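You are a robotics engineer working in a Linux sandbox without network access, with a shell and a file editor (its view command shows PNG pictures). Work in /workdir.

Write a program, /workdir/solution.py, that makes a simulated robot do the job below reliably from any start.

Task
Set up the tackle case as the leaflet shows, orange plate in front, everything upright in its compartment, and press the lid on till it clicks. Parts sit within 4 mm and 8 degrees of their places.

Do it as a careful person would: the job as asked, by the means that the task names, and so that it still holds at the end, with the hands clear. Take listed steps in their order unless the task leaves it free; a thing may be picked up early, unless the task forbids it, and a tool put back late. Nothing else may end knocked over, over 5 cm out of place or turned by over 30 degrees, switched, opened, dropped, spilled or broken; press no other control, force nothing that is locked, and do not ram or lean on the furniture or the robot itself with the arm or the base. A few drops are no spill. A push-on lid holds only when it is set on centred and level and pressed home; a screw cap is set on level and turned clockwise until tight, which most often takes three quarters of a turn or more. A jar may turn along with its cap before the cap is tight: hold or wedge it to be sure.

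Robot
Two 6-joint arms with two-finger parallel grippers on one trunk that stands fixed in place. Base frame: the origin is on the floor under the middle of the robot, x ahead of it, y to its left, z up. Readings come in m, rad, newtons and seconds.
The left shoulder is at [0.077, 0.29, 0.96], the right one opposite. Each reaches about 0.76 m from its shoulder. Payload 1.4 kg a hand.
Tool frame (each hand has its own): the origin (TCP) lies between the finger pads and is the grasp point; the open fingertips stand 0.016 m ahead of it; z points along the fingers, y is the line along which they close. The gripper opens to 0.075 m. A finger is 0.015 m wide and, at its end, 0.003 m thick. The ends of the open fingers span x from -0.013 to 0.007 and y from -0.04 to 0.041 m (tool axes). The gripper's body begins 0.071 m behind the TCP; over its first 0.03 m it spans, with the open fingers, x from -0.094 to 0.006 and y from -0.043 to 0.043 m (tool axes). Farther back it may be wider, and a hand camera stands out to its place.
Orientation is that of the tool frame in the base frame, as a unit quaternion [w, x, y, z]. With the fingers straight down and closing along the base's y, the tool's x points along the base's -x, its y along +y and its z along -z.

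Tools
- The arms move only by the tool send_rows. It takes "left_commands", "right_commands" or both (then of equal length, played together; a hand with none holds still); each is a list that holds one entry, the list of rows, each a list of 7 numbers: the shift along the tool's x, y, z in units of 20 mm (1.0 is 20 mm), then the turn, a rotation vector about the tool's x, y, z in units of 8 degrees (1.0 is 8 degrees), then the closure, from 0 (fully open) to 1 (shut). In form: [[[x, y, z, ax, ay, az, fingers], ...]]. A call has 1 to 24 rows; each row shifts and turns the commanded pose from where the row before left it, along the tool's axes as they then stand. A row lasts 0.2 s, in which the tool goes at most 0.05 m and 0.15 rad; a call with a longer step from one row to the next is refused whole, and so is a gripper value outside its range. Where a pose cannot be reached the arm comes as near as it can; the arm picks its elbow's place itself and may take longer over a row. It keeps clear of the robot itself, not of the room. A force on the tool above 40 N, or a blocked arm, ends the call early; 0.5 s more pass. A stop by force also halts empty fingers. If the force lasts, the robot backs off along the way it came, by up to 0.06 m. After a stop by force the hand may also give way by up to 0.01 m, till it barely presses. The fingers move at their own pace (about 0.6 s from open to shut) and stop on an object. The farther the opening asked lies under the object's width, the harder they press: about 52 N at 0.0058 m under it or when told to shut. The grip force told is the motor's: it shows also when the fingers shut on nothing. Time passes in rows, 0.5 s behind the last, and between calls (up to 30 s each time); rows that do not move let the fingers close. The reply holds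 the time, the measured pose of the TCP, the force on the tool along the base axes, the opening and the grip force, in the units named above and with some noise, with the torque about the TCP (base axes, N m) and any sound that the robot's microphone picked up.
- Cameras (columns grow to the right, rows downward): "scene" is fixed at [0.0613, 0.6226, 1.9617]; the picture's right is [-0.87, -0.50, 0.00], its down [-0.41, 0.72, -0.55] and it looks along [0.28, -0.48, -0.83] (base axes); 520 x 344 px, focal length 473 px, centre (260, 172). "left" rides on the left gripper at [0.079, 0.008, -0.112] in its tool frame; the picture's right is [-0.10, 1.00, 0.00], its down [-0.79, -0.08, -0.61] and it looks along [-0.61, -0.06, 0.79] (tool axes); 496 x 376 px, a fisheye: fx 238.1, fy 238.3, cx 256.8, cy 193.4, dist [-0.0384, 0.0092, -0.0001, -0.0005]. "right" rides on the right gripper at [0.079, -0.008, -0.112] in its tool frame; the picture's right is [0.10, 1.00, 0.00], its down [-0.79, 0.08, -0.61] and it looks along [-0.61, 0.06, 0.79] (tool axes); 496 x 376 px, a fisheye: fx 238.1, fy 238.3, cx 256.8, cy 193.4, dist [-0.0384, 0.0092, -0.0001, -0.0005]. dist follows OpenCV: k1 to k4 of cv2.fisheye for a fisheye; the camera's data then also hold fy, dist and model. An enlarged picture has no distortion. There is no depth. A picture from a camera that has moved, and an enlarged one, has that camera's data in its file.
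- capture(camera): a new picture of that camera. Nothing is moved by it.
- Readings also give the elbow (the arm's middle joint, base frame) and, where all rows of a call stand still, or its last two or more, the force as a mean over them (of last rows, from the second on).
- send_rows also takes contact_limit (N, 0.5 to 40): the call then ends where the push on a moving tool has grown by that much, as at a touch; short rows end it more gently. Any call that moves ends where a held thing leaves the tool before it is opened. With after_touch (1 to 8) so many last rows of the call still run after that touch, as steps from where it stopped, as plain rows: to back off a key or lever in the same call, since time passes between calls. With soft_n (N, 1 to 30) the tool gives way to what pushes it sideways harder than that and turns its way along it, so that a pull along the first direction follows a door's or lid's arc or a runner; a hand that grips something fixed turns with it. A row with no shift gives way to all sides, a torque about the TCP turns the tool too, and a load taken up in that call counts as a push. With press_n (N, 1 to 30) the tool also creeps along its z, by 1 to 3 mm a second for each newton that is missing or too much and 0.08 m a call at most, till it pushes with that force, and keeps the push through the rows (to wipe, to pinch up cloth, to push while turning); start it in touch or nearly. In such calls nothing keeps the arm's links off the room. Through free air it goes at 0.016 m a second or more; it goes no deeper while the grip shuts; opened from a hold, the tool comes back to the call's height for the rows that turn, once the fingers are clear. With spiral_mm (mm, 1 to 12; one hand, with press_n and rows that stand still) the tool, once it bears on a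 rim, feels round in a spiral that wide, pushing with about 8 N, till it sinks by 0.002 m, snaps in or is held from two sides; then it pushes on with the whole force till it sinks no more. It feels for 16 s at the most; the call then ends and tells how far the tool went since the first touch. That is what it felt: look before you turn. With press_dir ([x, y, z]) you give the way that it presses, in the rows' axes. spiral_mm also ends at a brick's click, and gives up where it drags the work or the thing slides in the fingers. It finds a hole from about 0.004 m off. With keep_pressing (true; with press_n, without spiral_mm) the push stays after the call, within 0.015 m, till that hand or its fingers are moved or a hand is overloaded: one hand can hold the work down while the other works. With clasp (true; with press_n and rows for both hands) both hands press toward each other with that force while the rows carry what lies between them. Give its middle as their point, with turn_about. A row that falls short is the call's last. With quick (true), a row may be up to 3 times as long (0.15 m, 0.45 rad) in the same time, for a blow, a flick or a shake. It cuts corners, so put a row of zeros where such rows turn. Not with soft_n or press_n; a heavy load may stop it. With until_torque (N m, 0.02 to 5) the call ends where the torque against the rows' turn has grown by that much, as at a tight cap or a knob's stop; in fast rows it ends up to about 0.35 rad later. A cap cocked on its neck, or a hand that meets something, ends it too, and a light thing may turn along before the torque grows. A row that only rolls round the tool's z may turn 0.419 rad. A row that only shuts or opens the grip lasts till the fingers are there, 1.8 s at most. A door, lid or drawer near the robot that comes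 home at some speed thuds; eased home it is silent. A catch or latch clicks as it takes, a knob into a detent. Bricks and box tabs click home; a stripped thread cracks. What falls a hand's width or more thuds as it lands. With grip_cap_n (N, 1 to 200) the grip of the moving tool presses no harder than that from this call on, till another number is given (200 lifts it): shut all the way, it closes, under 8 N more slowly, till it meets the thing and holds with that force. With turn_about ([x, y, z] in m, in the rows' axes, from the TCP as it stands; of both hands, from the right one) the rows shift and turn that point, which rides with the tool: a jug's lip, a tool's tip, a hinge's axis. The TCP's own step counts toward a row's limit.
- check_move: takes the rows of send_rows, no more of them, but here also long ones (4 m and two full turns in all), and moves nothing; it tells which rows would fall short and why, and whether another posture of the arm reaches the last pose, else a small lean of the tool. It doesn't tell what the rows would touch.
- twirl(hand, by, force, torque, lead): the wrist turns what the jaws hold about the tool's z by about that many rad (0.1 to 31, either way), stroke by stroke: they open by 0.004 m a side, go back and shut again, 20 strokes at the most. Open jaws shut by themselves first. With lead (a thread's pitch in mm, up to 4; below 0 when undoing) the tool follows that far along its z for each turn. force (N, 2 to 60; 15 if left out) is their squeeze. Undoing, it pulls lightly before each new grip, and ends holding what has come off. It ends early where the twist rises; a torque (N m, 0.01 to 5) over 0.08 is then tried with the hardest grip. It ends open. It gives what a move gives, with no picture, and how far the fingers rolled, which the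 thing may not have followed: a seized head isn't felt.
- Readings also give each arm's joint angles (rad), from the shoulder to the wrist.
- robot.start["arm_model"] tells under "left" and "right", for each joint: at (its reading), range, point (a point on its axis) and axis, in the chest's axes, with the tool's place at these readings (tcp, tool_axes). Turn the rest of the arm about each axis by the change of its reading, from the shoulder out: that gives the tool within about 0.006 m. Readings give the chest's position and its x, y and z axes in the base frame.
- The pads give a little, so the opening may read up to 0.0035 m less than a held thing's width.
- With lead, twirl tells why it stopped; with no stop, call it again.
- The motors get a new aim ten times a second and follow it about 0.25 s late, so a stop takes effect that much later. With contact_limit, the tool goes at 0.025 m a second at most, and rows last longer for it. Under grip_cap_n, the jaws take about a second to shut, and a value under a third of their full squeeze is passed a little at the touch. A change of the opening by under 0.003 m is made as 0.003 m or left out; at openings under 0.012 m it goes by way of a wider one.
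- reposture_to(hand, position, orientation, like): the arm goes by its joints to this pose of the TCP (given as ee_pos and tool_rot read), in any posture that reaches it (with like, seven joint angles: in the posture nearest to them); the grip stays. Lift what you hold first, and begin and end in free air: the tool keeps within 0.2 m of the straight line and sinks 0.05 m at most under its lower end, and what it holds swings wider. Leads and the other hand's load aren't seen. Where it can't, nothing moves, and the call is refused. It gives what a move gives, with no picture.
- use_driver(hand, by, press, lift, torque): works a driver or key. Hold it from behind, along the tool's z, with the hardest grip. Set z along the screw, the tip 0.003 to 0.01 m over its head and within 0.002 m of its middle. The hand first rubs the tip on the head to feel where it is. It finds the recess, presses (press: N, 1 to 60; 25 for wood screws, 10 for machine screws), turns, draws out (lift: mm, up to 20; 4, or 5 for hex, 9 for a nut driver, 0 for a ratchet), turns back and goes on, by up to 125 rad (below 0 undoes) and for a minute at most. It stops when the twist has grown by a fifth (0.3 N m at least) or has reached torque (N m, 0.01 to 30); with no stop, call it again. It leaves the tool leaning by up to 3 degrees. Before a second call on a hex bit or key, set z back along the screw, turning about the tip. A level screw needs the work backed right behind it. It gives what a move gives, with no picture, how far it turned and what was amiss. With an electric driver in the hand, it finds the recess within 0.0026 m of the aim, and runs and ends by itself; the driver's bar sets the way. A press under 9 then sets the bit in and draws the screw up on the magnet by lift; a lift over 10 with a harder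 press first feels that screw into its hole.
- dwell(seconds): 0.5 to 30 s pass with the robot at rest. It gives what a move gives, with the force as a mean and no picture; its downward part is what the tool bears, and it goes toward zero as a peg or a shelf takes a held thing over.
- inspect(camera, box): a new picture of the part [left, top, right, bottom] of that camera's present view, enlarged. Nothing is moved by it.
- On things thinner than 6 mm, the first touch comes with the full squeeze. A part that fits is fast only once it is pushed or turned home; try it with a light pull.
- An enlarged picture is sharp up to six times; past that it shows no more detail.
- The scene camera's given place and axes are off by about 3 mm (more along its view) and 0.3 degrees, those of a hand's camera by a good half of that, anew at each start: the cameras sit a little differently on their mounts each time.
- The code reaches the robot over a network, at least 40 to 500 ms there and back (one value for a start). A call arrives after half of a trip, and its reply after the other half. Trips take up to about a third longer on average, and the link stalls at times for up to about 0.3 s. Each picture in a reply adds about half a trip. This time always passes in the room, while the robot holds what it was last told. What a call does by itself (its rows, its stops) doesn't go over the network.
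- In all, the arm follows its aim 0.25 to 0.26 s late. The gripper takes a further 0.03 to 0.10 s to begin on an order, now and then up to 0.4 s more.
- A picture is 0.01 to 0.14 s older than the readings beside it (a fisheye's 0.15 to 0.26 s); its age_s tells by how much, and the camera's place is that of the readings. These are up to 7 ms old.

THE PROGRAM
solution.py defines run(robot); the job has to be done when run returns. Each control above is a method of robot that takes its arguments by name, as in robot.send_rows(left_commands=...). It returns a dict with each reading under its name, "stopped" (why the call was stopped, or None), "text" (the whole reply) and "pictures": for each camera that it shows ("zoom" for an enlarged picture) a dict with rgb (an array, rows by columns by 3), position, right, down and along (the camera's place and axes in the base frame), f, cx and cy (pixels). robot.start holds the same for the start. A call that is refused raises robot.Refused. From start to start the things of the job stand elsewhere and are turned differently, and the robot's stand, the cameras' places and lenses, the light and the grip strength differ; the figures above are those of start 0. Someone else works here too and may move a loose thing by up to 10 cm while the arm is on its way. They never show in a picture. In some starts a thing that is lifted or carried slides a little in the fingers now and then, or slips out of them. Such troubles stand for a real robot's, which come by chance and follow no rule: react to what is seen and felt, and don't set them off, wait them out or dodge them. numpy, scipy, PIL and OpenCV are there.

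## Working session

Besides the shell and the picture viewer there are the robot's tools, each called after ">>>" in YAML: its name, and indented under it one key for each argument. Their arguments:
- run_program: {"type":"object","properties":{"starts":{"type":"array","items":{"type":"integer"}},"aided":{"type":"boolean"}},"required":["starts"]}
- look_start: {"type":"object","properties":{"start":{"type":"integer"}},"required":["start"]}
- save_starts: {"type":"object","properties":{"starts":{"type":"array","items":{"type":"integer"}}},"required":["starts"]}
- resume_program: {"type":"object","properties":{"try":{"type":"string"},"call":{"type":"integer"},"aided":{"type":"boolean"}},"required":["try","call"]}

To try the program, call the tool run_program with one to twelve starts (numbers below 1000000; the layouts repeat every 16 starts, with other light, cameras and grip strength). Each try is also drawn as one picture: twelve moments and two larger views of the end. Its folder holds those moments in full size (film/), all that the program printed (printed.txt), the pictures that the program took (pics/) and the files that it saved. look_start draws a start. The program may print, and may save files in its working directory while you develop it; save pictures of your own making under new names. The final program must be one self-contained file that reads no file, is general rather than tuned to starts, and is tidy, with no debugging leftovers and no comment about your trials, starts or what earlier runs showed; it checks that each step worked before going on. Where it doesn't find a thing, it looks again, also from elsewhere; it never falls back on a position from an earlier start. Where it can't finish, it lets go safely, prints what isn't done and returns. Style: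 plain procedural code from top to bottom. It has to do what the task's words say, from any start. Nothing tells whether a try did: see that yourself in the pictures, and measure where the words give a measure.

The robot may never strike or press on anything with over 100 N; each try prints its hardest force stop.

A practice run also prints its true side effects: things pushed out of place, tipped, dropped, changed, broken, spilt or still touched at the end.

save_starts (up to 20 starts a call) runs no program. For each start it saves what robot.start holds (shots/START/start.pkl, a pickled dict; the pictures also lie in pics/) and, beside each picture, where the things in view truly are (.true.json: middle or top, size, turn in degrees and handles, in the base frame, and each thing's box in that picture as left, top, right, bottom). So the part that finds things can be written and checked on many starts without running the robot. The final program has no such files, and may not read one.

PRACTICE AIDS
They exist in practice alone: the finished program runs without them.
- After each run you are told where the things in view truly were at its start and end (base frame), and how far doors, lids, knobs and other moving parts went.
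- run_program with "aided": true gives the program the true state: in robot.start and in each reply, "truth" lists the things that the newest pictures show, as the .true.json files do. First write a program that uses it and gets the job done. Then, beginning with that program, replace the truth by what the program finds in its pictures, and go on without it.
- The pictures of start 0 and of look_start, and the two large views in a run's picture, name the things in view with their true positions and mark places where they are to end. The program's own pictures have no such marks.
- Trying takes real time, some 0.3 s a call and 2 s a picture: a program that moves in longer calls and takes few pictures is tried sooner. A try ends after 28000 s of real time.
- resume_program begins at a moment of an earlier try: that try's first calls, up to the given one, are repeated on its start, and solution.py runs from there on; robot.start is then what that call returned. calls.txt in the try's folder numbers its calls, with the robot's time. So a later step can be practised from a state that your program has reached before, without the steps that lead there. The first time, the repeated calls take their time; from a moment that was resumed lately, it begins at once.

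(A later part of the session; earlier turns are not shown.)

```bash
cd /workdir; sed -n 350,382p src/a_base.py; sed -n 1,45p src/b_cam.py; cat src/c_things.py
```

```text
def get_in_step(w, arm):
    """Rows are relative, so after a stop the command is pinned to a known pose again. Needs free air.
    An elbow that has snapped through comes back when the arm rises with its wrist bent to the stop."""
    for _ in range(4):
        if arm.q[2] < arm.crook:
            send(w, arm, [np.r_[arm.q[0], 0.75, 0.9, JOINT_HIGH[3], arm.q[4:]]])
    if not arm.in_step:
        arm.aim = np.clip(arm.q, JOINT_LOW + 0.05, JOINT_HIGH - 0.05)
        T = forward(arm, arm.aim)
        like = np.insert(arm.aim * arm.sign + JOINT_ZERO, 2, 0)
        turn = np.roll(Rotation.from_matrix(T[:3, :3]).as_quat(), 1)
        take_readings(w, w.robot.reposture_to(hand=arm.hand, position=T[:3, 3].tolist(),
                                              orientation=turn.tolist(), like=like.tolist()))
        arm.in_step = True


def set_opening(w, arm, width):
    """Moves the fingers to that opening, with the joints left at rest, and waits until they are there."""
    arm.closure = float(np.clip(1 - width / FULL_OPENING, 0, 1))
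    for _ in range(4):
        send(w, arm, [arm.q + arm.bias if arm.in_step else arm.aim])
        if abs(arm.width - width) < 0.002:
            break


def squeeze(w, arm, force):
    """Shuts the fingers with that force and returns the opening."""
    arm.closure = 1.0
    send(w, arm, [arm.aim], rest=3, grip_cap_n=force)
    return arm.width


# ---------------------------------------------------------------- shapes

def block(x, y, z):
    return grid(x, y, z).astype(float)


def turned(*profile):
    """Points of a round body, from (radius, height) pairs."""
    return np.array([[r * np.cos(a), r * np.sin(a), z] for r, z in profile for a in np.arange(0, 360, 15) * DEG])


def mirrored(heights, *profile):
    """Points of a prism that is symmetric about x, from (x, half width) pairs."""
    return np.array([[x, side * y, z] for x, y in profile for side in (-1, 1) for z in heights])


def footprint(half, z=0.001):
    """Points spread over a level box."""
    return grid(*[np.linspace(-h, h, int(2 * h / 0.012) + 2) for h in half], [z])


def hand_parts(width):
    """The hand as convex point sets in the tool frame: two lower fingers, two upper ones, body, camera."""
    lower = [(0.006, 0.016, 0.003), (-0.005, 0.016, 0.003), (0.007, -0.024, 0.010), (-0.045, -0.024, 0.010)]
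    upper = lower[2:] + [(-0.094, -0.05, 0.022), (-0.094, -0.071, 0.022), (0.007, -0.071, 0.022)]
    parts = [np.array([[x, side * (width / 2 + y), z] for x, z, thick in profile for y in (0, thick)])
             for profile in (lower, upper) for side in (-1, 1)]
    camera = [(0.101, -0.123), (0.088, -0.106), (0.084, -0.136), (0.0, -0.11), (0.0, -0.15)]
    return parts + [block([-0.094, 0.007], [-0.045, 0.045], [-0.17, -0.068]),
                    np.array([[x, y, z] for x, z in camera for y in (-0.02, 0.02)])]


RIM, WALL, ROW, SLOT_PITCH = 0.042, 0.003, 0.061, 0.0685
CASE_HALF = np.array([0.093, 0.14])


def rim_points():
    """Points along the top of the case's walls, the walls' directions there, and each point's wall."""
    long_walls = grid(ROW * np.arange(-1.5, 2), np.linspace(-0.132, 0.132, 45))
    across = grid(ROW * np.arange(-1, 2), np.linspace(-0.024, 0.024, 11)).sum(1)
    ends = grid([WALL / 2 - CASE_HALF[1], CASE_HALF[1] - WALL / 2], across)[:, ::-1]
    wall = np.repeat(np.arange(6), [45] * 4 + [33] * 2)
    heights = RIM - 0.0008 - 0.001 * np.isin(wall, (1, 2))
    return np.c_[np.vstack([long_walls, ends]), heights], np.eye(3)[(wall < 4) * 1], wall

# ---------------------------------------------------------------- things

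POT = turned((0.0184, 0), (0.0193, 0.016), (0.0195, 0.0226), (0.0179, 0.024))
SPOOL = turned((0.0229, 0.0172), (0.0229, 0.0185), (0.0224, 0.019))
BOBBER = turned((0.0135, 0.0139), (0.0125, 0.0237), (0.0066, 0.029))
BOBBER_FOOT, BOBBER_STEM = turned((0.0085, 0), (0.0125, 0.0042), (0.0135, 0.0139)), turned((0.0018, 0.035))
WEIGHT = turned((0.0118, 0), (0.013, 0.003), (0.0127, 0.008), (0.0113, 0.015), (0.0075, 0.021), (0.004, 0.0246))
LURE = mirrored((0.001, 0.014),
                (-0.0228, 0.0036), (-0.003, 0.0096), (0.0188, 0.0105), (0.0345, 0.0056), (0.0378, 0.0015))
TAIL = mirrored((0.006, 0.0094), (-0.038, 0.0095), (-0.023, 0.0033))
WAIST = pose([-0.022, 0, 0])
DIVIDER = np.vstack([block([-0.027, 0.027], [-0.001, 0.001], [0]),
                     block([-0.0285, 0.0285], [-0.001, 0.001], [0.003, 0.036])])
RACKED_DIVIDER = block([-0.0285, 0.0285], [-0.001, 0.001], [0.012, 0.036])
HANDLE = block([-0.0395, 0.0395], [-0.0063, 0.0063], [0.0125, 0.0345])
PLATE = grid([-CASE_HALF[0] - 0.002], np.linspace(-0.028, 0.028, 8), np.linspace(0.014, 0.026, 4))
LID_HALF, LID_TOP = np.array([0.1432, 0.0949]), 0.012
CLEAR_PLATE = block(*np.outer(LID_HALF, [-1, 1]), [0, LID_TOP])
RACK_FLOOR, RACK_TOP, CASE_FLOOR = 0.008, 0.02, 0.004


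def kind(name, parts, half, height, grip_height, symmetry=0.0, level=0.0):
    """A sort of thing: its coloured convex parts, half its footprint, its height, where it is gripped, the
    turn after which it looks the same (0 if round), and the height at which it stands before it is packed."""
    half = np.broadcast_to(half, 2)
    sort = SimpleNamespace(name=name, parts=parts, half=half, extent=LID_HALF if name == "lid" else half,
                           height=height, grip_height=grip_height, symmetry=symmetry, level=level,
                           thinnest=max(2 * half[1] - 0.007, 0.0007), rightings=[])
    sort.upright = sort
    return sort


def fallen(name, axis, tilt, pivot, tilts, yaw=0, more_parts=(), unseen=np.zeros((0, 3))):
    """A sort of thing as it lies after a fall, turned by yaw and tilted about an axis (degrees). It is gripped at the
    pivot, a point of the upright thing. Its rightings are the poses, at lesser tilts, in which it may be let go."""
    parts = [*KINDS[name].parts, *more_parts]
    body = np.vstack([unseen, *[shape for _, shape in parts]])

    def resting(tilt):
        T = pose([0, 0, 0], about(axis, tilt * DEG) @ about(2, yaw * DEG)) @ pose(np.negative(pivot))
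        return raised(T, -apply(T, body)[:, 2].min())

    rest, points = resting(tilt), apply(resting(tilt), body)
    sort = kind(f"{name} at {tilt}, {yaw}", [(colour, apply(rest, shape)) for colour, shape in parts],
                np.abs(points[:, :2]).max(0), points[:, 2].max(), max((rest @ pose(pivot))[2, 3], 0.0115),
                0 if tilt == 180 else 2 * np.pi)
    sort.upright, sort.rest, sort.rightings = KINDS[name], rest, [resting(each) @ inv(rest) for each in tilts]
    return sort


def by_waist(lure):
    """A lure as it is gripped at its narrow waist."""
    parts = [(colour, apply(inv(WAIST), shape)) for colour, shape in lure.parts]
    sort = kind(lure.name + " by its waist", parts, (0.06, 0.0065), lure.height, lure.grip_height, lure.symmetry)
    sort.upright = lure
    return sort


KINDS = {each.name: each for each in (
    kind("gold lure", [("yellow", LURE), ("red", TAIL)], (0.0385, 0.011), 0.016, 0.013, 2 * np.pi),
    kind("teal lure", [("teal", LURE), ("red", TAIL)], (0.0385, 0.011), 0.016, 0.013, 2 * np.pi),
    kind("green pot", [("green", POT)], 0.0195, 0.024, 0.019),
    kind("black pot", [("black", POT)], 0.0195, 0.024, 0.019),
    kind("spool", [("blue", SPOOL)], 0.023, 0.019, 0.016),
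    kind("red bobber", [("red", BOBBER)], 0.0135, 0.035, 0.016),
    kind("yellow bobber", [("yellow", BOBBER)], 0.0135, 0.035, 0.016),
    kind("pink weight", [("pink", WEIGHT)], 0.013, 0.03, 0.013),
    kind("purple weight", [("purple", WEIGHT)], 0.013, 0.03, 0.013),
    kind("divider", [("orange", DIVIDER)], (0.0285, 0.001), 0.036, 0.028, np.pi, RACK_FLOOR),
    kind("lid", [("orange", HANDLE), ("grey", CLEAR_PLATE)], (0.0405, 0.007), 0.035, 0.026, np.pi))}
DIVIDERS, LID = KINDS["divider"], KINDS["lid"]
WAISTS = {name: by_waist(KINDS[name]) for name in ("gold lure", "teal lure")}
FLAT_DIVIDER = fallen("divider", 1, 90, [0, 0, 0.018], [0], 90)
CROSSWISE_DIVIDER = fallen("divider", 0, 90, [0, 0, 0.018], [90])
FALLEN = [FLAT_DIVIDER] + [fallen(name, 0, 90, [0.004, 0.005, 0.0075], [30, 37]) for name in ("gold lure", "teal lure")]
FALLEN += [fallen(name, 1, tilt, [0, 0, height], tilts) for name in ("green pot", "black pot")
           for tilt, height, tilts in ((85, 0.015, [0, 12, 24]), (180, 0.011, [85, 97]))]
FALLEN += [fallen(name, 1, tilt, [0, 0, 0.0139], tilts, 0, [("grey", BOBBER_FOOT)], BOBBER_STEM)
           for name in ("red bobber", "yellow bobber") for tilt, tilts in ((84, [0, 8, 16]), (135, [84]))]
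FALLEN += [fallen(name, 1, 116, [0, 0, 0.009], [20, 28, 36]) for name in ("pink weight", "purple weight")]


def place(name, x, y, yaw=0.0, z=CASE_FLOOR):
    """A place in the case, and whether its part is there."""
    return SimpleNamespace(sort=KINDS[name], pose=flat(x, y, yaw, z), filled=False)


def leaflet():
    """The places that the leaflet shows, in its order."""
    outer, inner = 0.1033, 0.0343
    return [place("divider", ROW, 0), place("divider", 0, SLOT_PITCH), place("divider", 0, -SLOT_PITCH),
            place("divider", -ROW, SLOT_PITCH), place("divider", -ROW, 0), place("divider", -ROW, -SLOT_PITCH),
            place("gold lure", ROW, 0.069, -np.pi / 2), place("teal lure", ROW, -0.069, -np.pi / 2),
            place("green pot", 0, outer), place("spool", 0, 0.032),
            place("spool", 0, -0.032), place("black pot", 0, -outer),
            place("red bobber", -ROW, outer), place("yellow bobber", -ROW, inner),
            place("pink weight", -ROW, -inner), place("purple weight", -ROW, -outer),
            place("lid", 0, 0, np.pi / 2, 0.034)]


def silhouette(view, points):
    """The corners of a convex point set that make its outline in a picture, in order."""
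    seen = apply(inv(view.pose), points)
    plane = (seen[:, :2] / np.maximum(seen[:, 2:], 1e-3)).astype(np.float32)
    return points[cv2.convexHull(plane, returnPoints=False)[:, 0]]


def outline(view, points):
    """Points spread along a silhouette, their pixels, and the outward normals there."""
    ring = silhouette(view, points)
    sides = np.roll(ring, -1, 0) - ring
    lengths = norm(project(view, ring + sides) - project(view, ring), axis=1)
    counts = np.ceil(lengths / max(lengths.sum() / 70, 1) + 1e-6).astype(int)
    side = np.repeat(np.arange(len(ring)), counts)
    points = ring[side] + sides[side] * np.concatenate([(np.arange(n) + 0.5) / n for n in counts])[:, None]
    uv = project(view, points)
    normal = (project(view, points + 0.01 * sides[side]) - uv)[:, ::-1] * [1, -1]
    return points, uv, normal / (norm(normal, axis=1, keepdims=True) + 1e-12)


def compartment(w, points):
    """A number for the compartment in which each point of the case frame lies; 0 outside the case."""
    row = np.rint(points[:, 0] / ROW)
    number = 10 * (row + 2)
    for x, y in [each.pose[:2, 3] for each in w.places if each.filled and each.sort is DIVIDERS]:
        number += (row == round(x / ROW)) & (points[:, 1] > y)
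    return number * (np.abs(points[:, :2]) < CASE_HALF).all(1)


def behind_wall(w, view, points):
    """Which points the walls and dividers of the case hide from the camera."""
    eye, points = apply(inv(case_pose(w)), view.pose[None, :3, 3])[0], apply(inv(case_pose(w)), points)
    share = (RIM + 0.002 - points[:, 2:]) / max(eye[2] - points[:, 2].min(), 1e-3)
    at_rim = points + (eye - points) * np.clip(share, 0, 1)
    return compartment(w, points) != compartment(w, at_rim)


def in_sight(w, view, parts, T, shape, points):
    """Which points of one part of a thing at pose T are hidden neither by the hands, the walls nor its other parts."""
    others = [apply(T, other) for _, other in parts if other is not shape and other is not CLEAR_PLATE]
    hidden = view.blind | cover(view, others, 1) if others else view.blind
    return (sample(hidden, project(view, points)[:, None])[:, 0] == 0) & ~behind_wall(w, view, points)


def edge_profiles(w, view, parts, T, steps, fine):
    """Looks across the outline of a thing at pose T for the place where its colour ends; if fine, for any
    sharp step, as sheen takes the colour from the very edge.

    Returns the edge's strength at those steps (pixels) across each visible point, how a nudge of
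    the thing moves each point, and the share of the outline that is in view.
    """
    found, half = [], max(2 * (steps[1] - steps[0]), 1)
    for colour, shape in parts:
        points, uv, normal = outline(view, apply(T, shape))
        seen = in_sight(w, view, parts, T, shape, points)
        rates = np.stack([((project(view, points + 1e-5 * e) - uv) * normal).sum(1) for e in T[:3, :3].T], 1) / 1e-5
        inner, middle, outer = [uv[:, None] + normal[:, None] * (steps + shift)[:, None] for shift in (-half, 0, half)]
        drop = np.tanh(4 * sample(tint(view, colour), inner)) - np.tanh(4 * sample(tint(view, colour), outer))
        if fine:
            drop = 0.2 * drop + np.tanh(2 * norm(sample(view.log, inner) - sample(view.log, outer), axis=2))
        drop = np.maximum(drop, 0) * (sample(view.blind, middle) == 0)
        found.append(np.c_[drop, rates, np.cross(apply(inv(T), points), rates), seen])
    found = np.vstack(found)
    seen = found[:, -1] > 0
    return found[seen, :-7], found[seen, -7:-1], seen.mean()


def fit_outline(w, view, parts, T, spread):
    """Fits a thing's coloured parts to a picture, from pose T with that spread (shifts and turns, its own axes).

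    Returns the pose, the share of the visible outline that agrees, and the share that is in view.
    """
    scale = view.lens["f"] / norm(T[:3, 3] - view.pose[:3, 3])
    first, last = float(np.clip(2.5 * scale * max(spread[:3]), 4, 60)), max(2.0, 0.001 * scale)
    prior, start = np.diag(1 / (np.array(spread) + 1e-5) ** 2), T
    for reach, fine in ((first, False), (0.6 * first, False), (3.5 * last, True), (last, True), (last, True)):
        steps = np.linspace(-reach, reach, 49)
        drop, J, in_view = edge_profiles(w, view, parts, T, steps, fine)
        if fine and reach > last:
            root = np.minimum(spread, np.repeat([0.0015, 0.06], 3))
            T = T @ nudge(root * consensus(w, np.minimum(drop, 0.6), reach, J * root))
            continue
        peak = np.argmax(drop * (1 - 0.5 * (steps / reach) ** 2), 1)
        weight = drop ** 2 * (np.abs(steps - steps[peak][:, None]) <= max(reach / 12, 1)) + 1e-9
        miss, trust = weight @ steps / weight.sum(1), np.clip(drop[np.arange(len(J)), peak] / 0.4, 0, 1) ** 2
        step = np.zeros(6)
        for _ in range(4):
            weight = trust / (1 + ((miss - J @ step) / (0.3 * reach)) ** 2) / (0.6 * reach) ** 2
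            step = np.linalg.solve(J.T @ (J * weight[:, None]) + prior,
                                   J.T @ (weight * miss) - prior @ offset(inv(start) @ T))
        T = T @ nudge(step)
    agrees = (np.abs(miss - J @ step) < 0.6 + 0.0003 * scale) & (trust > 0.2)
    return T, agrees.sum() / max(len(agrees), 1), in_view


def blob_shape(moments):
    """Middle and covariance of a patch of pixels."""
    area = moments["m00"] + 1e-9
    spread = np.array([[moments["mu20"], moments["mu11"]], [moments["mu11"], moments["mu02"]]]) / area
    return np.array([moments["m10"], moments["m01"]]) / area, spread + 0.5 * np.eye(2)


def guess_poses(view, sort, shape, middle, spread, level):
    """Poses of a thing whose main part, of that shape, would make such a patch; the likeliest first."""
    point = on_level(view, middle, level + (shape[:, 2].min() + shape[:, 2].max()) / 2)
    guesses = []
    for yaw in np.arange(0, sort.symmetry or 0.01, 7.5 * DEG):
        T = flat(*(point - about(2, yaw) @ shape.mean(0))[:2], yaw, level)
        model = blob_shape(cv2.moments(project(view, silhouette(view, apply(T, shape))).astype(np.float32)))
        guesses.append((norm(np.log(np.linalg.eigvals(inv(model[1]) @ spread).real)), yaw, T))
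    guesses.sort(key=lambda guess: guess[0])
    opposite = [guess for guess in guesses if abs(wrap(guess[1] - guesses[0][1])) > 150 * DEG]
    chosen = guesses[:1] + opposite[:1]
    if sort.rightings and not sort.upright.symmetry:
        chosen = sorted(guesses, key=lambda guess: guess[1])[::6]
    return [T for unlike, _, T in chosen if unlike < 1.2]


def filled(w, view, parts, T):
    """The least share of a part's visible inside that has the part's colour."""
    shares = []
    for colour, shape in parts:
        ring = outline(view, apply(T, shape))[0]
        inside = np.linspace(ring, ring.mean(0), 6)[1:-1].reshape(-1, 3)
        uv, seen = project(view, inside)[:, None], in_sight(w, view, parts, T, shape, inside)
        shares.append(np.mean(sample(tint(view, colour), uv)[seen] > 0) if seen.any() else 0.5)
    return min(shares[0], 0.4 + min(shares))


def in_case(w, T, margin=0.0):
    return bool((np.abs((inv(case_pose(w)) @ T)[:3, 3]) < np.r_[CASE_HALF + margin, 0.08]).all())


def loose(w, sort):
    return [thing for thing in w.things if thing.sort.upright is sort]


def small_parts(w):
    return [thing for thing in w.things if thing.sort not in (DIVIDERS, LID)]


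def within(sort, T, point, margin):
    return bool((np.abs(apply(inv(T), point[None])[0, :2]) < sort.half + margin).all())


def share_of(view, colour, points):
    """The share of the visible points that has a colour; nan if most are hidden."""
    uv = project(view, points)[:, None]
    seen = sample(view.blind, uv) == 0
    return np.mean(sample(tint(view, colour), uv)[seen] > 0) if seen.mean() > 0.5 else np.nan


def near_enough(view, point):
    return norm(point - view.pose[:3, 3]) < 2.6 * view.pose[2, 3] + 0.05


def lid_poses(view, middle):
    """The pose of the lid, if the orange patch at that pixel is its handle: the clear plate greys the wood around."""
    poses = flat(*on_level(view, middle, HANDLE[:, 2].mean())[:2], np.arange(0, 180, 5) * DEG)
    points = footprint(LID_HALF - 0.01, LID_TOP)
    shares = np.nan_to_num([share_of(view, "grey", apply(T, points[np.abs(points[:, 1]) > 0.03])) for T in poses])
    return [poses[ndimage.uniform_filter1d(shares, 5, mode="wrap").argmax()]] if shares.max() > 0.6 else []


def patches(w, view, colour):
    """The middle and the spread of each patch of a colour that lies over the table, near enough to make out."""
    mask = ((tint(view, colour) > 0) & (view.blind == 0)).astype(np.uint8)
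    if colour == "orange" and not all(each.filled for each in w.places[:6]):
        known = [PLATE] + [apply(each.pose, DIVIDER) for each in w.places[:6] if each.filled]
        mask &= 1 - cover(view, [apply(case_pose(w), points) for points in known], int(view.lens["f"] / 80))
    _, labels, boxes, _ = cv2.connectedComponentsWithStats(mask)
    for label in np.flatnonzero(boxes[1:, 4] > 20) + 1:
        hull = cv2.convexHull(np.argwhere(labels == label)[:, ::-1].astype(np.float32) + 0.5)
        middle, spread = blob_shape(cv2.moments(hull))
        point = on_level(view, middle, 0.015)
        if w.edge < point[0] < 0.86 and abs(point[1]) < 0.8 and near_enough(view, point):
            yield middle, spread


def sighting(sort, T, doubt=0.0, merit=1.0):
    """A loose thing: the doubt is about its pose, the merit is how well the picture matched its sort."""
    return SimpleNamespace(sort=sort, pose=T, doubt=doubt, merit=merit)


def sightings(w, view, sort, parts, guesses, least):
    """Those guesses of a thing's pose that the picture bears out, refined."""
    found = []
    for T in guesses:
        T, agrees, in_view = fit_outline(w, view, parts, T, leeway(sort, T, 0.005 if sort is LID else 0.003))
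        merit = agrees * filled(w, view, parts, T)
        if agrees > 0.6 and in_view > 0.45 and merit > least:
            distance = norm(T[:3, 3] - view.pose[:3, 3])
            doubt = (distance / (agrees * in_view)) ** 2 / (view.pose[2, 3] * view.lens["f"])
            found.append(sighting(sort, T, doubt, merit))
    return found


def credit(seen):
    """How far a sighting is believed. From above, an upside-down pot looks like an upright one, which is likelier."""
    return seen.merit - (0.08 if seen.sort.rightings and not seen.sort.symmetry else 0)


def spot(w, view, sort):
    """Sightings of things of a sort that stand on the table or in the case. Once anything has fallen, also of those
    that lie; and of the lid on the packed case."""
    parts = [("orange", RACKED_DIVIDER)] if sort is DIVIDERS else sort.parts
    colour, shape = parts[0]
    least, found = 0.72 if colour == "black" else 0.42, []
    for middle, spread in patches(w, view, colour):
        point, higher = pose(on_level(view, middle, 0.015)), on_level(view, middle, HANDLE[:, 2].mean())
        if sort is DIVIDERS and any(within(LID, lid.pose, higher, 0.012) for lid in loose(w, LID)):
            continue
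        guesses = guess_poses(view, sort, shape, middle, spread, CASE_FLOOR if in_case(w, point) else sort.level)
        if colour == "orange":
            lids = lid_poses(view, middle)
            guesses = [] if in_case(w, point, 0.025) else lids if sort is LID else [] if lids else guesses
        here = sightings(w, view, sort, parts, guesses, least)
        if sort is LID and not here and in_case(w, point, 0.15) and all(each.filled for each in w.places[:-1]):
            level = RIM - 0.002 if in_case(w, pose(on_level(view, middle, 0.06))) else 0.025
            here = sightings(w, view, sort, parts[:1], guess_poses(view, sort, shape, middle, spread, level), 0.7)
        if w.upset and not (view.lens.get("model") == "fisheye" and any(seen.merit > 0.8 for seen in here)):
            racked = any(within(DIVIDERS, cell, point[:3, 3], 0.018) for cell in w.rack)
            levels = [CASE_FLOOR, RIM][:1 + (sort is DIVIDERS)] if in_case(w, point) else [RACK_TOP * racked]
            for lying, level in product([each for each in FALLEN if each.upright is sort], levels):
                guesses = guess_poses(view, lying, lying.parts[0][1], middle, spread, level)
                here += sightings(w, view, lying, lying.parts, guesses, max(least, 0.55))
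        found += sorted(here, key=credit, reverse=True)[:1]
    return found


def leeway(sort, T, shift):
    """The spread of a thing within about that much of T: level, unless something holds it up."""
    turn = shift * (sort.symmetry > 0) * (80 if sort.rightings else 30)
    return [shift, shift, 0.008, 0.1, 0.1, turn] if T[2, 3] > sort.level + 0.008 else [shift, shift, 0.001, 0, 0, turn]


def overlap(a, b):
    return within(a.sort, a.pose, b.pose[:3, 3], 0.008) or within(b.sort, b.pose, a.pose[:3, 3], 0.008)


def weight_of(seen):
    """How well a sighting explains its spot: a thing of two colours counts double."""
    return seen.merit * len(seen.sort.upright.parts)


def notice(w, view):
    """Brings the list of loose things up to date with a picture."""
    w.things = [thing for thing in w.things if not (near_enough(view, thing.pose[:3, 3]) and share_of(
        view, "wood", apply(thing.pose, footprint(0.6 * thing.sort.half, thing.sort.height / 3))) > 0.8)]
    settled = [sighting(each.sort, case_pose(w) @ each.pose) for each in w.places if each.filled]
    waiting = {each.sort.name for each in w.places if not each.filled}
    found = [seen for sort in KINDS.values() if sort.name in waiting for seen in spot(w, view, sort)]
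    for seen in sorted(found, key=weight_of, reverse=True):
        if any(overlap(seen, other) for other in settled):
            continue
        settled.append(seen)
        known = next((thing for thing in w.things if overlap(seen, thing)), None)
        if known is None:
            w.things.append(seen)
        elif seen.doubt < known.doubt:
            if seen.sort.upright is known.sort.upright or weight_of(seen) > weight_of(known):
                vars(known).update(vars(seen))
    handles = [thing for thing in w.things if thing.sort is LID]
    w.things = [thing for thing in w.things if thing.sort.upright.name in waiting
                and not (thing.sort is DIVIDERS and any(overlap(thing, lid) for lid in handles))]
    racked = [thing.pose for thing in w.things if thing.sort is DIVIDERS]
    for T in racked:
        in_a_row = sum(norm(gap(T, other)[:2]) < 0.05 for other in racked) > 1
        if in_a_row and not any(within(DIVIDERS, cell, T[:3, 3], 0.018) for cell in w.rack):
            w.rack.append(T)
```

```bash
cd /workdir; sed -n 1,420p src/e_work.py
```

```text
# ---------------------------------------------------------------- getting about

PARKING = (0.30, 0.42, 0.24, 10, 12)
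CASE_LOOKOUTS = [(0.46, 0.08, 0.25, -25, 17), (0.40, 0.16, 0.26, -40, 20), (0.50, 0.22, 0.26, -10, 22)]
TABLE_LOOKOUTS = [(0.46, 0.08, 0.25, -25, 17), (0.34, 0.10, 0.22, -28, 12), (0.50, 0.34, 0.25, 0, 20), PARKING]
MORE_LOOKOUTS = [(0.58, 0.12, 0.18, -15, 38), (0.60, 0.38, 0.18, 5, 38), (0.46, 0.55, 0.20, 25, 20),
                 (0.42, 0.28, 0.16, 25, 8), (0.40, 0.00, 0.16, -40, 10), (0.28, 0.24, 0.16, -10, 0)]
CALIBRATION_VIEWS = [(0.06, 0.48, 0.05, 0.17, -50, 22), (0.08, 0.48, 0, 0.16, 15, 25), (0, 0.56, 0.04, 0.2, -20, 40)]


def lookout(arm, x, y, z, yaw, lean):
    """A pose of the left tool, mirrored for the right one; angles in degrees."""
    return pose([x, y * arm.side, z], attitude(yaw * arm.side * DEG, lean * DEG))


def other(w, arm):
    return w.arms[arm is w.arms[0]]


def nearer(w, point):
    return w.arms[int(point[1] < 0)]


def above(arm, T):
    """The pose over T at which this hand and what it holds pass over everything."""
    if not arm.held:
        return hovering(T)
    return hovering(T, apply(arm.held.pose, footprint(arm.held.sort.extent)))


def drawn_in(arm, T, reach):
    """Tool pose T, moved towards the arm's base until it is within that reach."""
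    out = T[:2, 3] - arm.base[:2]
    return pose([*(out * min(reach / norm(out) - 1, 0)), 0]) @ T


def at_ease(w, arm, T):
    """Tool pose T, moved towards the arm's base until the elbow is well bent."""
    while joints_for(w, arm, T)[2] < 0.7:
        T = drawn_in(arm, T, norm(T[:2, 3] - arm.base[:2]) - 0.01)
    return T


def rise(w, arm):
    """Goes up until the hand passes over everything, aiming past its sag; at the end of its reach, inwards as well."""
    aim = above(arm, tool_pose(w, arm))
    for attempt in range(9):
        short = gap(above(arm, tool_pose(w, arm)), tool_pose(w, arm))[2]
        if short < 0.011:
            return get_in_step(w, arm)
        if attempt:
            aim = raised(aim, min(short - 0.005, 0.01))
            aim = drawn_in(arm, aim, norm(aim[:2, 3] - arm.base[:2]) - 0.015 * (strain(w, arm, aim) > 3))
        glide(w, arm, aim, pace=0.015, free=False)
        arm.aim = arm.aim if arm.in_step else arm.q
    raise Unfinished(f"the {arm.hand} hand is stuck")


def travel(w, arm, T):
    """Goes up, then over to the target. After a stop it goes on more slowly."""
    for pace in (0.03, 0.02, 0.01, 0.005):
        rise(w, arm)
        if glide(w, arm, T, pace=pace):
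            return
    raise Unfinished(f"the {arm.hand} arm is blocked")


def descend(w, arm, T, *heights):
    """Comes down over a tool pose by way of those heights, mending its aim at each."""
    for height in heights:
        far = norm(gap(tool_pose(w, arm), raised(T, height))[:3]) > 0.025
        if not (glide(w, arm, raised(T, height), pace=0.012) if far else inch(w, arm, raised(T, height))):
            break


def step_back(w, arm):
    """Sends an arm to its post, out of the other one's way."""
    post = lookout(arm, *PARKING) if arm.post is None else arm.post
    if norm(gap(tool_pose(w, arm), post)[:3]) > 0.025:
        travel(w, arm, post)


def visit(w, arm, T):
    step_back(w, other(w, arm))
    travel(w, arm, T)


# ---------------------------------------------------------------- looking


def find_case(w, arm):
    """Looks for the case from where the hand is, then from lookouts. Returns a picture of it."""
    for place in [None] + CASE_LOOKOUTS:
        if place:
            visit(w, arm, lookout(arm, *place))
        view = snap(w, arm)
        if (w.spread[CASE_STATE, CASE_STATE][0, 0] < 0.05 ** 2 and track_case(w, view)) or spot_case(w, view):
            return view
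    raise Unfinished("the case was not found")


def calibrate(w, arm):
    """Learns the errors of an arm and its camera by looking at the case from several sides that have to agree."""
    visit(w, arm, lookout(arm, *CASE_LOOKOUTS[0]))
    set_opening(w, arm, FULL_OPENING)
    balance(w, arm)
    before = w.state.copy(), w.spread.copy()
    for attempt in range(4):
        views, found = [find_case(w, arm)], [case_pose(w)[:2, 3]]
        for back, farthest, aside, *stance in CALIBRATION_VIEWS:
            x, y = found[-1]
            travel(w, arm, lookout(arm, min(x - back, farthest), max(y * arm.side + aside, 0), *stance))
            views.append(find_case(w, arm))
            found.append(case_pose(w)[:2, 3])
        note("calibrated", np.ptp(found, axis=0) * 1000)
        if np.ptp(found, axis=0).max() < 0.02:
            return seat_camera(w, arm, views)
        w.state, w.spread = before[0].copy(), before[1].copy()
        loosen_case(w, 0.05 * attempt, 0.3 * attempt)
    raise Unfinished("the views of the case do not agree")


def plate_in_front(w, arm):
    """Whether the side of the case that faces the robot bears the orange plate."""
    x, y, yaw = w.state[CASE_STATE]
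    shares = []
    for aside in (0.03, -0.03):
        visit(w, arm, pose([min(x - 0.14, 0.45), y + aside, 0.16], attitude(-0.3 * arm.side, 15 * DEG)))
        view = find_case(w, arm)
        shares.append(share_of(view, "orange", apply(case_pose(w) @ flat(0, 0, wrap(yaw, np.pi) - yaw), PLATE)))
    return np.mean(shares) > 0.35


def look(w, arm):
    """Keeps the case and the loose things up to date from where the hand is. Returns the picture."""
    view = snap(w, arm)
    track_case(w, view)
    notice(w, view)
    return view


def overlook(w, point, height, aside):
    """Brings the nearer hand to where its camera looks steeply down on a point; returns its arm."""
    arm = nearer(w, point)
    out = point - arm.base[:2]
    reach = np.clip(norm(out), 0.25, 0.6)
    yaw, lean = np.arctan2(out[1], out[0]), np.interp(reach, [0.42, 0.6], [8, 36]) * DEG
    T = pose([*(arm.base[:2] + out / norm(out) * reach), height], attitude(yaw + aside, lean))
    visit(w, arm, at_ease(w, arm, T))
    return arm


def peer(w, point):
    """Brings the nearer hand to where its camera is straight above a point, to see past the walls; returns its arm."""
    arm = nearer(w, point)
    turns = attitude(*(grid(np.arange(-105, 106, 15), [-20, -10, 0], np.arange(-40, 41, 10)) * DEG).T)
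    poses = pose(np.r_[point, 0.22] - turns @ arm.mount[:3, 3], turns)
    down = pixels(arm.lens, -(poses @ arm.mount)[:, 2, :3])
    costs = strain(w, arm, poses) + (norm(down - [arm.lens["cx"], arm.lens["cy"]], axis=1) / 100) ** 2
    costs += 0.1 * np.maximum(70 - down[:, 1], 0) + 0.5 * w.random.random(len(costs))
    if costs.min() > 10:
        return overlook(w, point, 0.16, 0)
    visit(w, arm, poses[costs.argmin()])
    return arm


def missing(w):
    """The sorts of which fewer loose ones are known than places wait for."""
    waiting = [each.sort for each in w.places if not each.filled]
    return [sort for sort in waiting if sum(each is sort for each in waiting) > len(loose(w, sort))]


def survey(w, lookouts, enough=lambda: False):
    """Looks over the table with both hands in turn, until it has seen enough. Returns the pictures."""
    views = []
    for arm in sorted(free_arms(w), key=lambda arm: arm.side * tool_pose(w, arm)[1, 3]):
        for place in lookouts:
            if not enough():
                visit(w, arm, lookout(arm, *place))
                views.append(look(w, arm))
    return views


def find(w, sort):
    """The loose things of a sort. If none is known, it searches the table and the case."""
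    for lookouts in (TABLE_LOOKOUTS, TABLE_LOOKOUTS + MORE_LOOKOUTS):
        survey(w, lookouts, lambda: loose(w, sort))
        w.upset |= not loose(w, sort)
        for point in grid([0.04, -0.04], [0.07, -0.07], [0]):
            if not loose(w, sort):
                look(w, peer(w, apply(case_pose(w), point[None])[0, :2]))
    if not loose(w, sort):
        raise Unfinished(f"no {sort.name} was found")
    return loose(w, sort)


def measure(w, arm, parts, T, spread, least=0.45):
    """The pose of a thing near T, from an enlarged picture; None if it is not there."""
    points = apply(T, np.vstack([shape for _, shape in parts]))
    view = snap(w, arm, points.mean(0), norm(points - points.mean(0), axis=1).max() + 0.012)
    T, agrees, in_view = fit_outline(w, view, parts, T, spread)
    fill = filled(w, view, parts, T)
    note("measure", round(agrees, 2), round(in_view, 2), round(fill, 2))
    return T if agrees > least and in_view > 0.25 and fill > 0.1 and agrees + fill > 0.9 else None


def forget(w, thing):
    w.things = [each for each in w.things if each is not thing]


def still_there(w, arm, thing):
    """Measures a thing from close by; forgets it if it is not there. After several attempts, it may have fallen."""
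    T = measure(w, arm, thing.sort.parts, thing.pose, leeway(thing.sort, thing.pose, 0.004))
    if T is None:
        forget(w, thing)
        w.upset |= w.restless > 0.8
        return False
    thing.pose, thing.doubt = T, 0.0
    return True


# ---------------------------------------------------------------- taking and laying

def gripped(w, arm, sort):
    """Whether the fingers stand as far apart as that sort of thing is wide. A grip off its middle would not last."""
    over = 0.01 if sort is LID else 0.004 if sort.rightings and sort.upright is not DIVIDERS else 0.0006
    under = 0.003 + 0.0005 * w.restless if sort.upright is sort else 1
    return max(sort.thinnest, 2 * sort.half[1] - under) < arm.width < 2 * sort.half[1] + over


def check_grip(w, arm):
    """Measures how the held thing sits in the fingers."""
    held = arm.held
    spread = [0.003, 0.003, 0.0015, 0, 0, 0.08 * (held.sort.symmetry > 0)]
    T = measure(w, arm, held.sort.parts, tool_pose(w, arm) @ held.pose, spread, 0.6 if held.sort is LID else 0.45)
    if T is not None:
        note("grip", offset(inv(tool_pose(w, arm) @ held.pose) @ T) * 1000)
        held.pose = inv(tool_pose(w, arm)) @ T


def after_slip(w, arm):
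    """Clears the hand that has lost its load, and looks where that fell."""
    T, arm.held, w.upset = tool_pose(w, arm), None, True
    note("SLIP", tool_pose(w, arm)[:3, 3])
    rise(w, arm)
    set_opening(w, arm, FULL_OPENING)
    for each in w.arms:
        each.post = None
    if in_case(w, flat(*T[:2, 3]), 0.02):
        look(w, peer(w, T[:2, 3]))
    for height, aside in ((0.2, -0.3), (0.13, 0.2)):
        look(w, overlook(w, T[:2, 3], height, aside))


def let_go(w, arm, width):
    """Opens the fingers, but not so far that they wedge between walls, and draws them off slowly."""
    least = 2 * arm.held.sort.half[1] + 0.001 if arm.held else 0
    off = -tool_pose(w, arm)[:3, 2] if arm.held and arm.held.sort.rightings else np.array([0, 0, 0.7])
    arm.held = arm.post = None
    set_opening(w, arm, width)
    if arm.width < width - 0.0006:
        note("wedged", width, arm.width)
        set_opening(w, arm, max(arm.width - 0.0025, least))
    T = tool_pose(w, arm)
    for length in (0.01, 0.026):
        inch(w, arm, pose(length * off) @ T, pace=0.004, free=False)
    note("up", width, gap(tool_pose(w, arm), T)[:3] @ T[:3, :3] * 1000)
    rise(w, arm)


def take(w, plan):
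    """Picks a thing up, unless a closer look shows it elsewhere than planned. In the case, a wall may hide a thing
    that has been measured before. Tells whether it is held."""
    arm, thing, planned = plan.arm, plan.thing, plan.thing.pose
    giver, handed = other(w, arm), planned[2, 3] > 0.1
    if giver.post is not None and norm(gap(giver.post, planned)[:2]) < 0.25 and not handed:
        giver.post = None
    visit(w, arm, hovering(planned @ plan.approach))
    set_opening(w, arm, plan.width)
    look(w, arm)
    top = thing.sort.height - thing.sort.grip_height + 0.012
    for heights in ((top + 0.012, top + 0.006), (top, 0.4 * top, 0)):
        there = still_there(w, arm, thing) or (in_case(w, planned) and thing.doubt == 0)
        if not there or thing.sort is not plan.sort or apart(thing.pose, planned, 0.007, 0.12):
            return False
        descend(w, arm, thing.pose @ plan.approach, *heights)

    def miss():
        return offset(inv(thing.pose @ plan.approach) @ tool_pose(w, arm))

    for _ in range(3):
        if 0.003 < norm(miss()[:3]) < 0.008:
            note("again", miss() * 1000)
            descend(w, arm, thing.pose @ plan.approach, 0.005, 0)
    note("sunk", miss() * 1000)
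    if norm(miss()[:3]) > 0.005:
        return False
    lies_flat = thing.sort.height < 0.005
    if lies_flat:
        inch(w, arm, raised(thing.pose @ plan.approach, -0.005), free=False)
    squeeze(w, arm, 50 if thing.sort in (DIVIDERS, LID) else 10 if lies_flat else 20)
    note("width", arm.width)
    if not gripped(w, arm, thing.sort):
        let_go(w, arm, plan.width)
        return False
    if handed:
        let_go(w, giver, FULL_OPENING)
    forget(w, thing)
    hold = plan.hold @ nudge(miss() * [1, 0, 1, 0, 1, 0])
    arm.held = SimpleNamespace(sort=thing.sort, pose=inv(hold), home=thing.pose)
    try:
        rise(w, arm)
    except Unfinished:
        glide(w, arm, thing.pose @ plan.hold, pace=0.01, free=False)
        let_go(w, arm, plan.width)
        return False
    if thing.sort is LID:
        arm.post = raised(drawn_in(arm, above(arm, thing.pose @ plan.hold), 0.45), 0.02)
        travel(w, arm, arm.post)
    return True


def lay(w, arm, goal):
    """Sets the held thing down at the pose that goal() gives."""
    sort = arm.held.sort

    def tool(height):
        return raised(goal() @ inv(arm.held.pose), height)

    if in_case(w, goal()):
        arrive(w, arm, lambda: tool(0))
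    else:
        travel(w, arm, above(arm, tool(0)))
    check_grip(w, arm)
    descend(w, arm, tool(0), 0.04, 0.022)
    for _ in range(4):
        descend(w, arm, tool(0), 0.013, 0.008, 0.004)
        inch(w, arm, tool(0.0005), free=False)
        miss = gap(tool_pose(w, arm) @ arm.held.pose, goal())
        note("laid", miss * 1000)
        if norm(miss[:2]) < (0.0013 if in_case(w, goal()) else 0.01) or miss[2] > 0.006:
            break
    widths = [opening_for(sort, spare) for spare in (0.009, 0.007, 0.005, 0.004, 0.003)]
    roomy = [width for width in widths if crowding(tool_pose(w, arm), width, obstacles(w)) < 3]
    let_go(w, arm, max(roomy + [opening_for(sort, RELEASE_GAP)]))
    if not in_case(w, goal()) and not sort.rightings:
        w.things.append(sighting(sort, flat(*goal()[:2, 3], heading(goal())), doubt=1.0, merit=0.5))


def put_down(w, arm):
    """Lays what a hand holds on a free spot of the table that it reaches with ease."""
    held = arm.held
    spots, costs = free_spots(w, sighting(held.sort, tool_pose(w, arm) @ held.pose), [])
    goals = np.vstack([held.home[None], (spots[:, None] @ lays(held.sort)[0]).reshape(-1, 4, 4)])
    costs = np.r_[50, np.repeat(costs, len(lays(held.sort)[0]))]
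    costs += sum(strain(w, arm, raised(goals @ inv(held.pose), height)) for height in (0, TRAVEL_HEIGHT))
    lay(w, arm, lambda: goals[costs.argmin()])


def relay(w, plan):
    """Carries out a plan for moving a thing on the table, unless the spot has been taken meanwhile."""
    arm, goal = plan.arm, plan.goal @ plan.turn
    if take(w, plan):
        travel(w, arm, above(arm, goal @ inv(arm.held.pose)))
        look(w, arm)
        if touching(w, plan.sort, goal):
            put_down(w, arm)
        else:
            lay(w, arm, lambda: goal)
        w.tried.append((plan.sort, plan.thing.pose))
        look(w, arm)


def set_aside(w, thing, zone, onward=None):
    """Tries once to move a thing to a free spot outside a zone, from which it can go on to the onward pose."""
    plan = detour(w, thing, zone, onward)
    note("aside", thing.sort.name, thing.pose[:2, 3], plan and (plan.arm.hand, plan.goal[:2, 3].round(3), round(plan.cost, 1)))
    if thing.sort is LID and (plan is None or plan.cost > 9) and draw_in(w, thing):
        return
    if plan is not None:
        return relay(w, plan)
    if thing.sort.name in WAISTS and in_case(w, thing.pose):
        thing.sort, thing.pose = WAISTS[thing.sort.name], thing.pose @ WAIST
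        return set_aside(w, thing, zone)
    if onward is not None:
        clear_access(w, thing)
    look_closer(w, thing)


def clear_access(w, thing):
    """Moves what bars an easy grip on a thing: a small part, or else the case."""
    poses, widths, costs = min((taking_costs(w, arm, thing, []) for arm in w.arms), key=lambda each: each[2].min())
    slant, grip = np.unravel_index(np.argmin(costs + w.restless * w.random.random(costs.shape)), costs.shape)
    hand = apply(poses[slant, grip], np.vstack([finger_points(widths[slant]), body_points()]))
    for part in small_parts(w):
        if part is not thing and clearance(hand, prisms_of(part.sort, part.pose)) < 0.007:
            return set_aside(w, part, [prism(pose(point), (0.01, 0.01), RIM) for point in hand[hand[:, 2] < RIM][::12]])
    if not in_case(w, thing.pose) and clearance(hand, swept([case_pose(w)])) < 0.007:
        side = (inv(case_pose(w)) @ thing.pose)[:2, 3]
        away = case_pose(w) @ flat(*-0.02 * np.sign(side) * (np.abs(side) > CASE_HALF))
        stand_case(w, away if in_case(w, thing.pose, 0.035) else None)


def set_upright(w, thing):
    """Turns a fallen thing a step towards upright, or else lays it where that can be done."""
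    for turn in thing.sort.rightings:
        plan = detour(w, thing, [], None, turn)
        note("right", thing.sort.name, thing.pose[:2, 3], round(heading(thing.pose) / DEG), plan and (plan.arm.hand, plan.goal[:2, 3].round(3), round(plan.cost, 1), round(np.arccos(-plan.hold[2, 2]) / DEG)))
        if plan is not None and plan.cost < 12 + w.restless:
            return relay(w, plan)
    spots, costs = free_spots(w, thing, [])
    costs += reaching_costs(w, thing.sort, spots, turn).min((0, 2))
    set_aside(w, thing, [], spots[costs.argmin()] @ turn)


def doubtful(w, thing):
    """Once anything has fallen, a small part seen only from afar may lie otherwise than it seems."""
    return w.upset and thing.doubt > 0 and thing.sort not in (DIVIDERS, LID)
```

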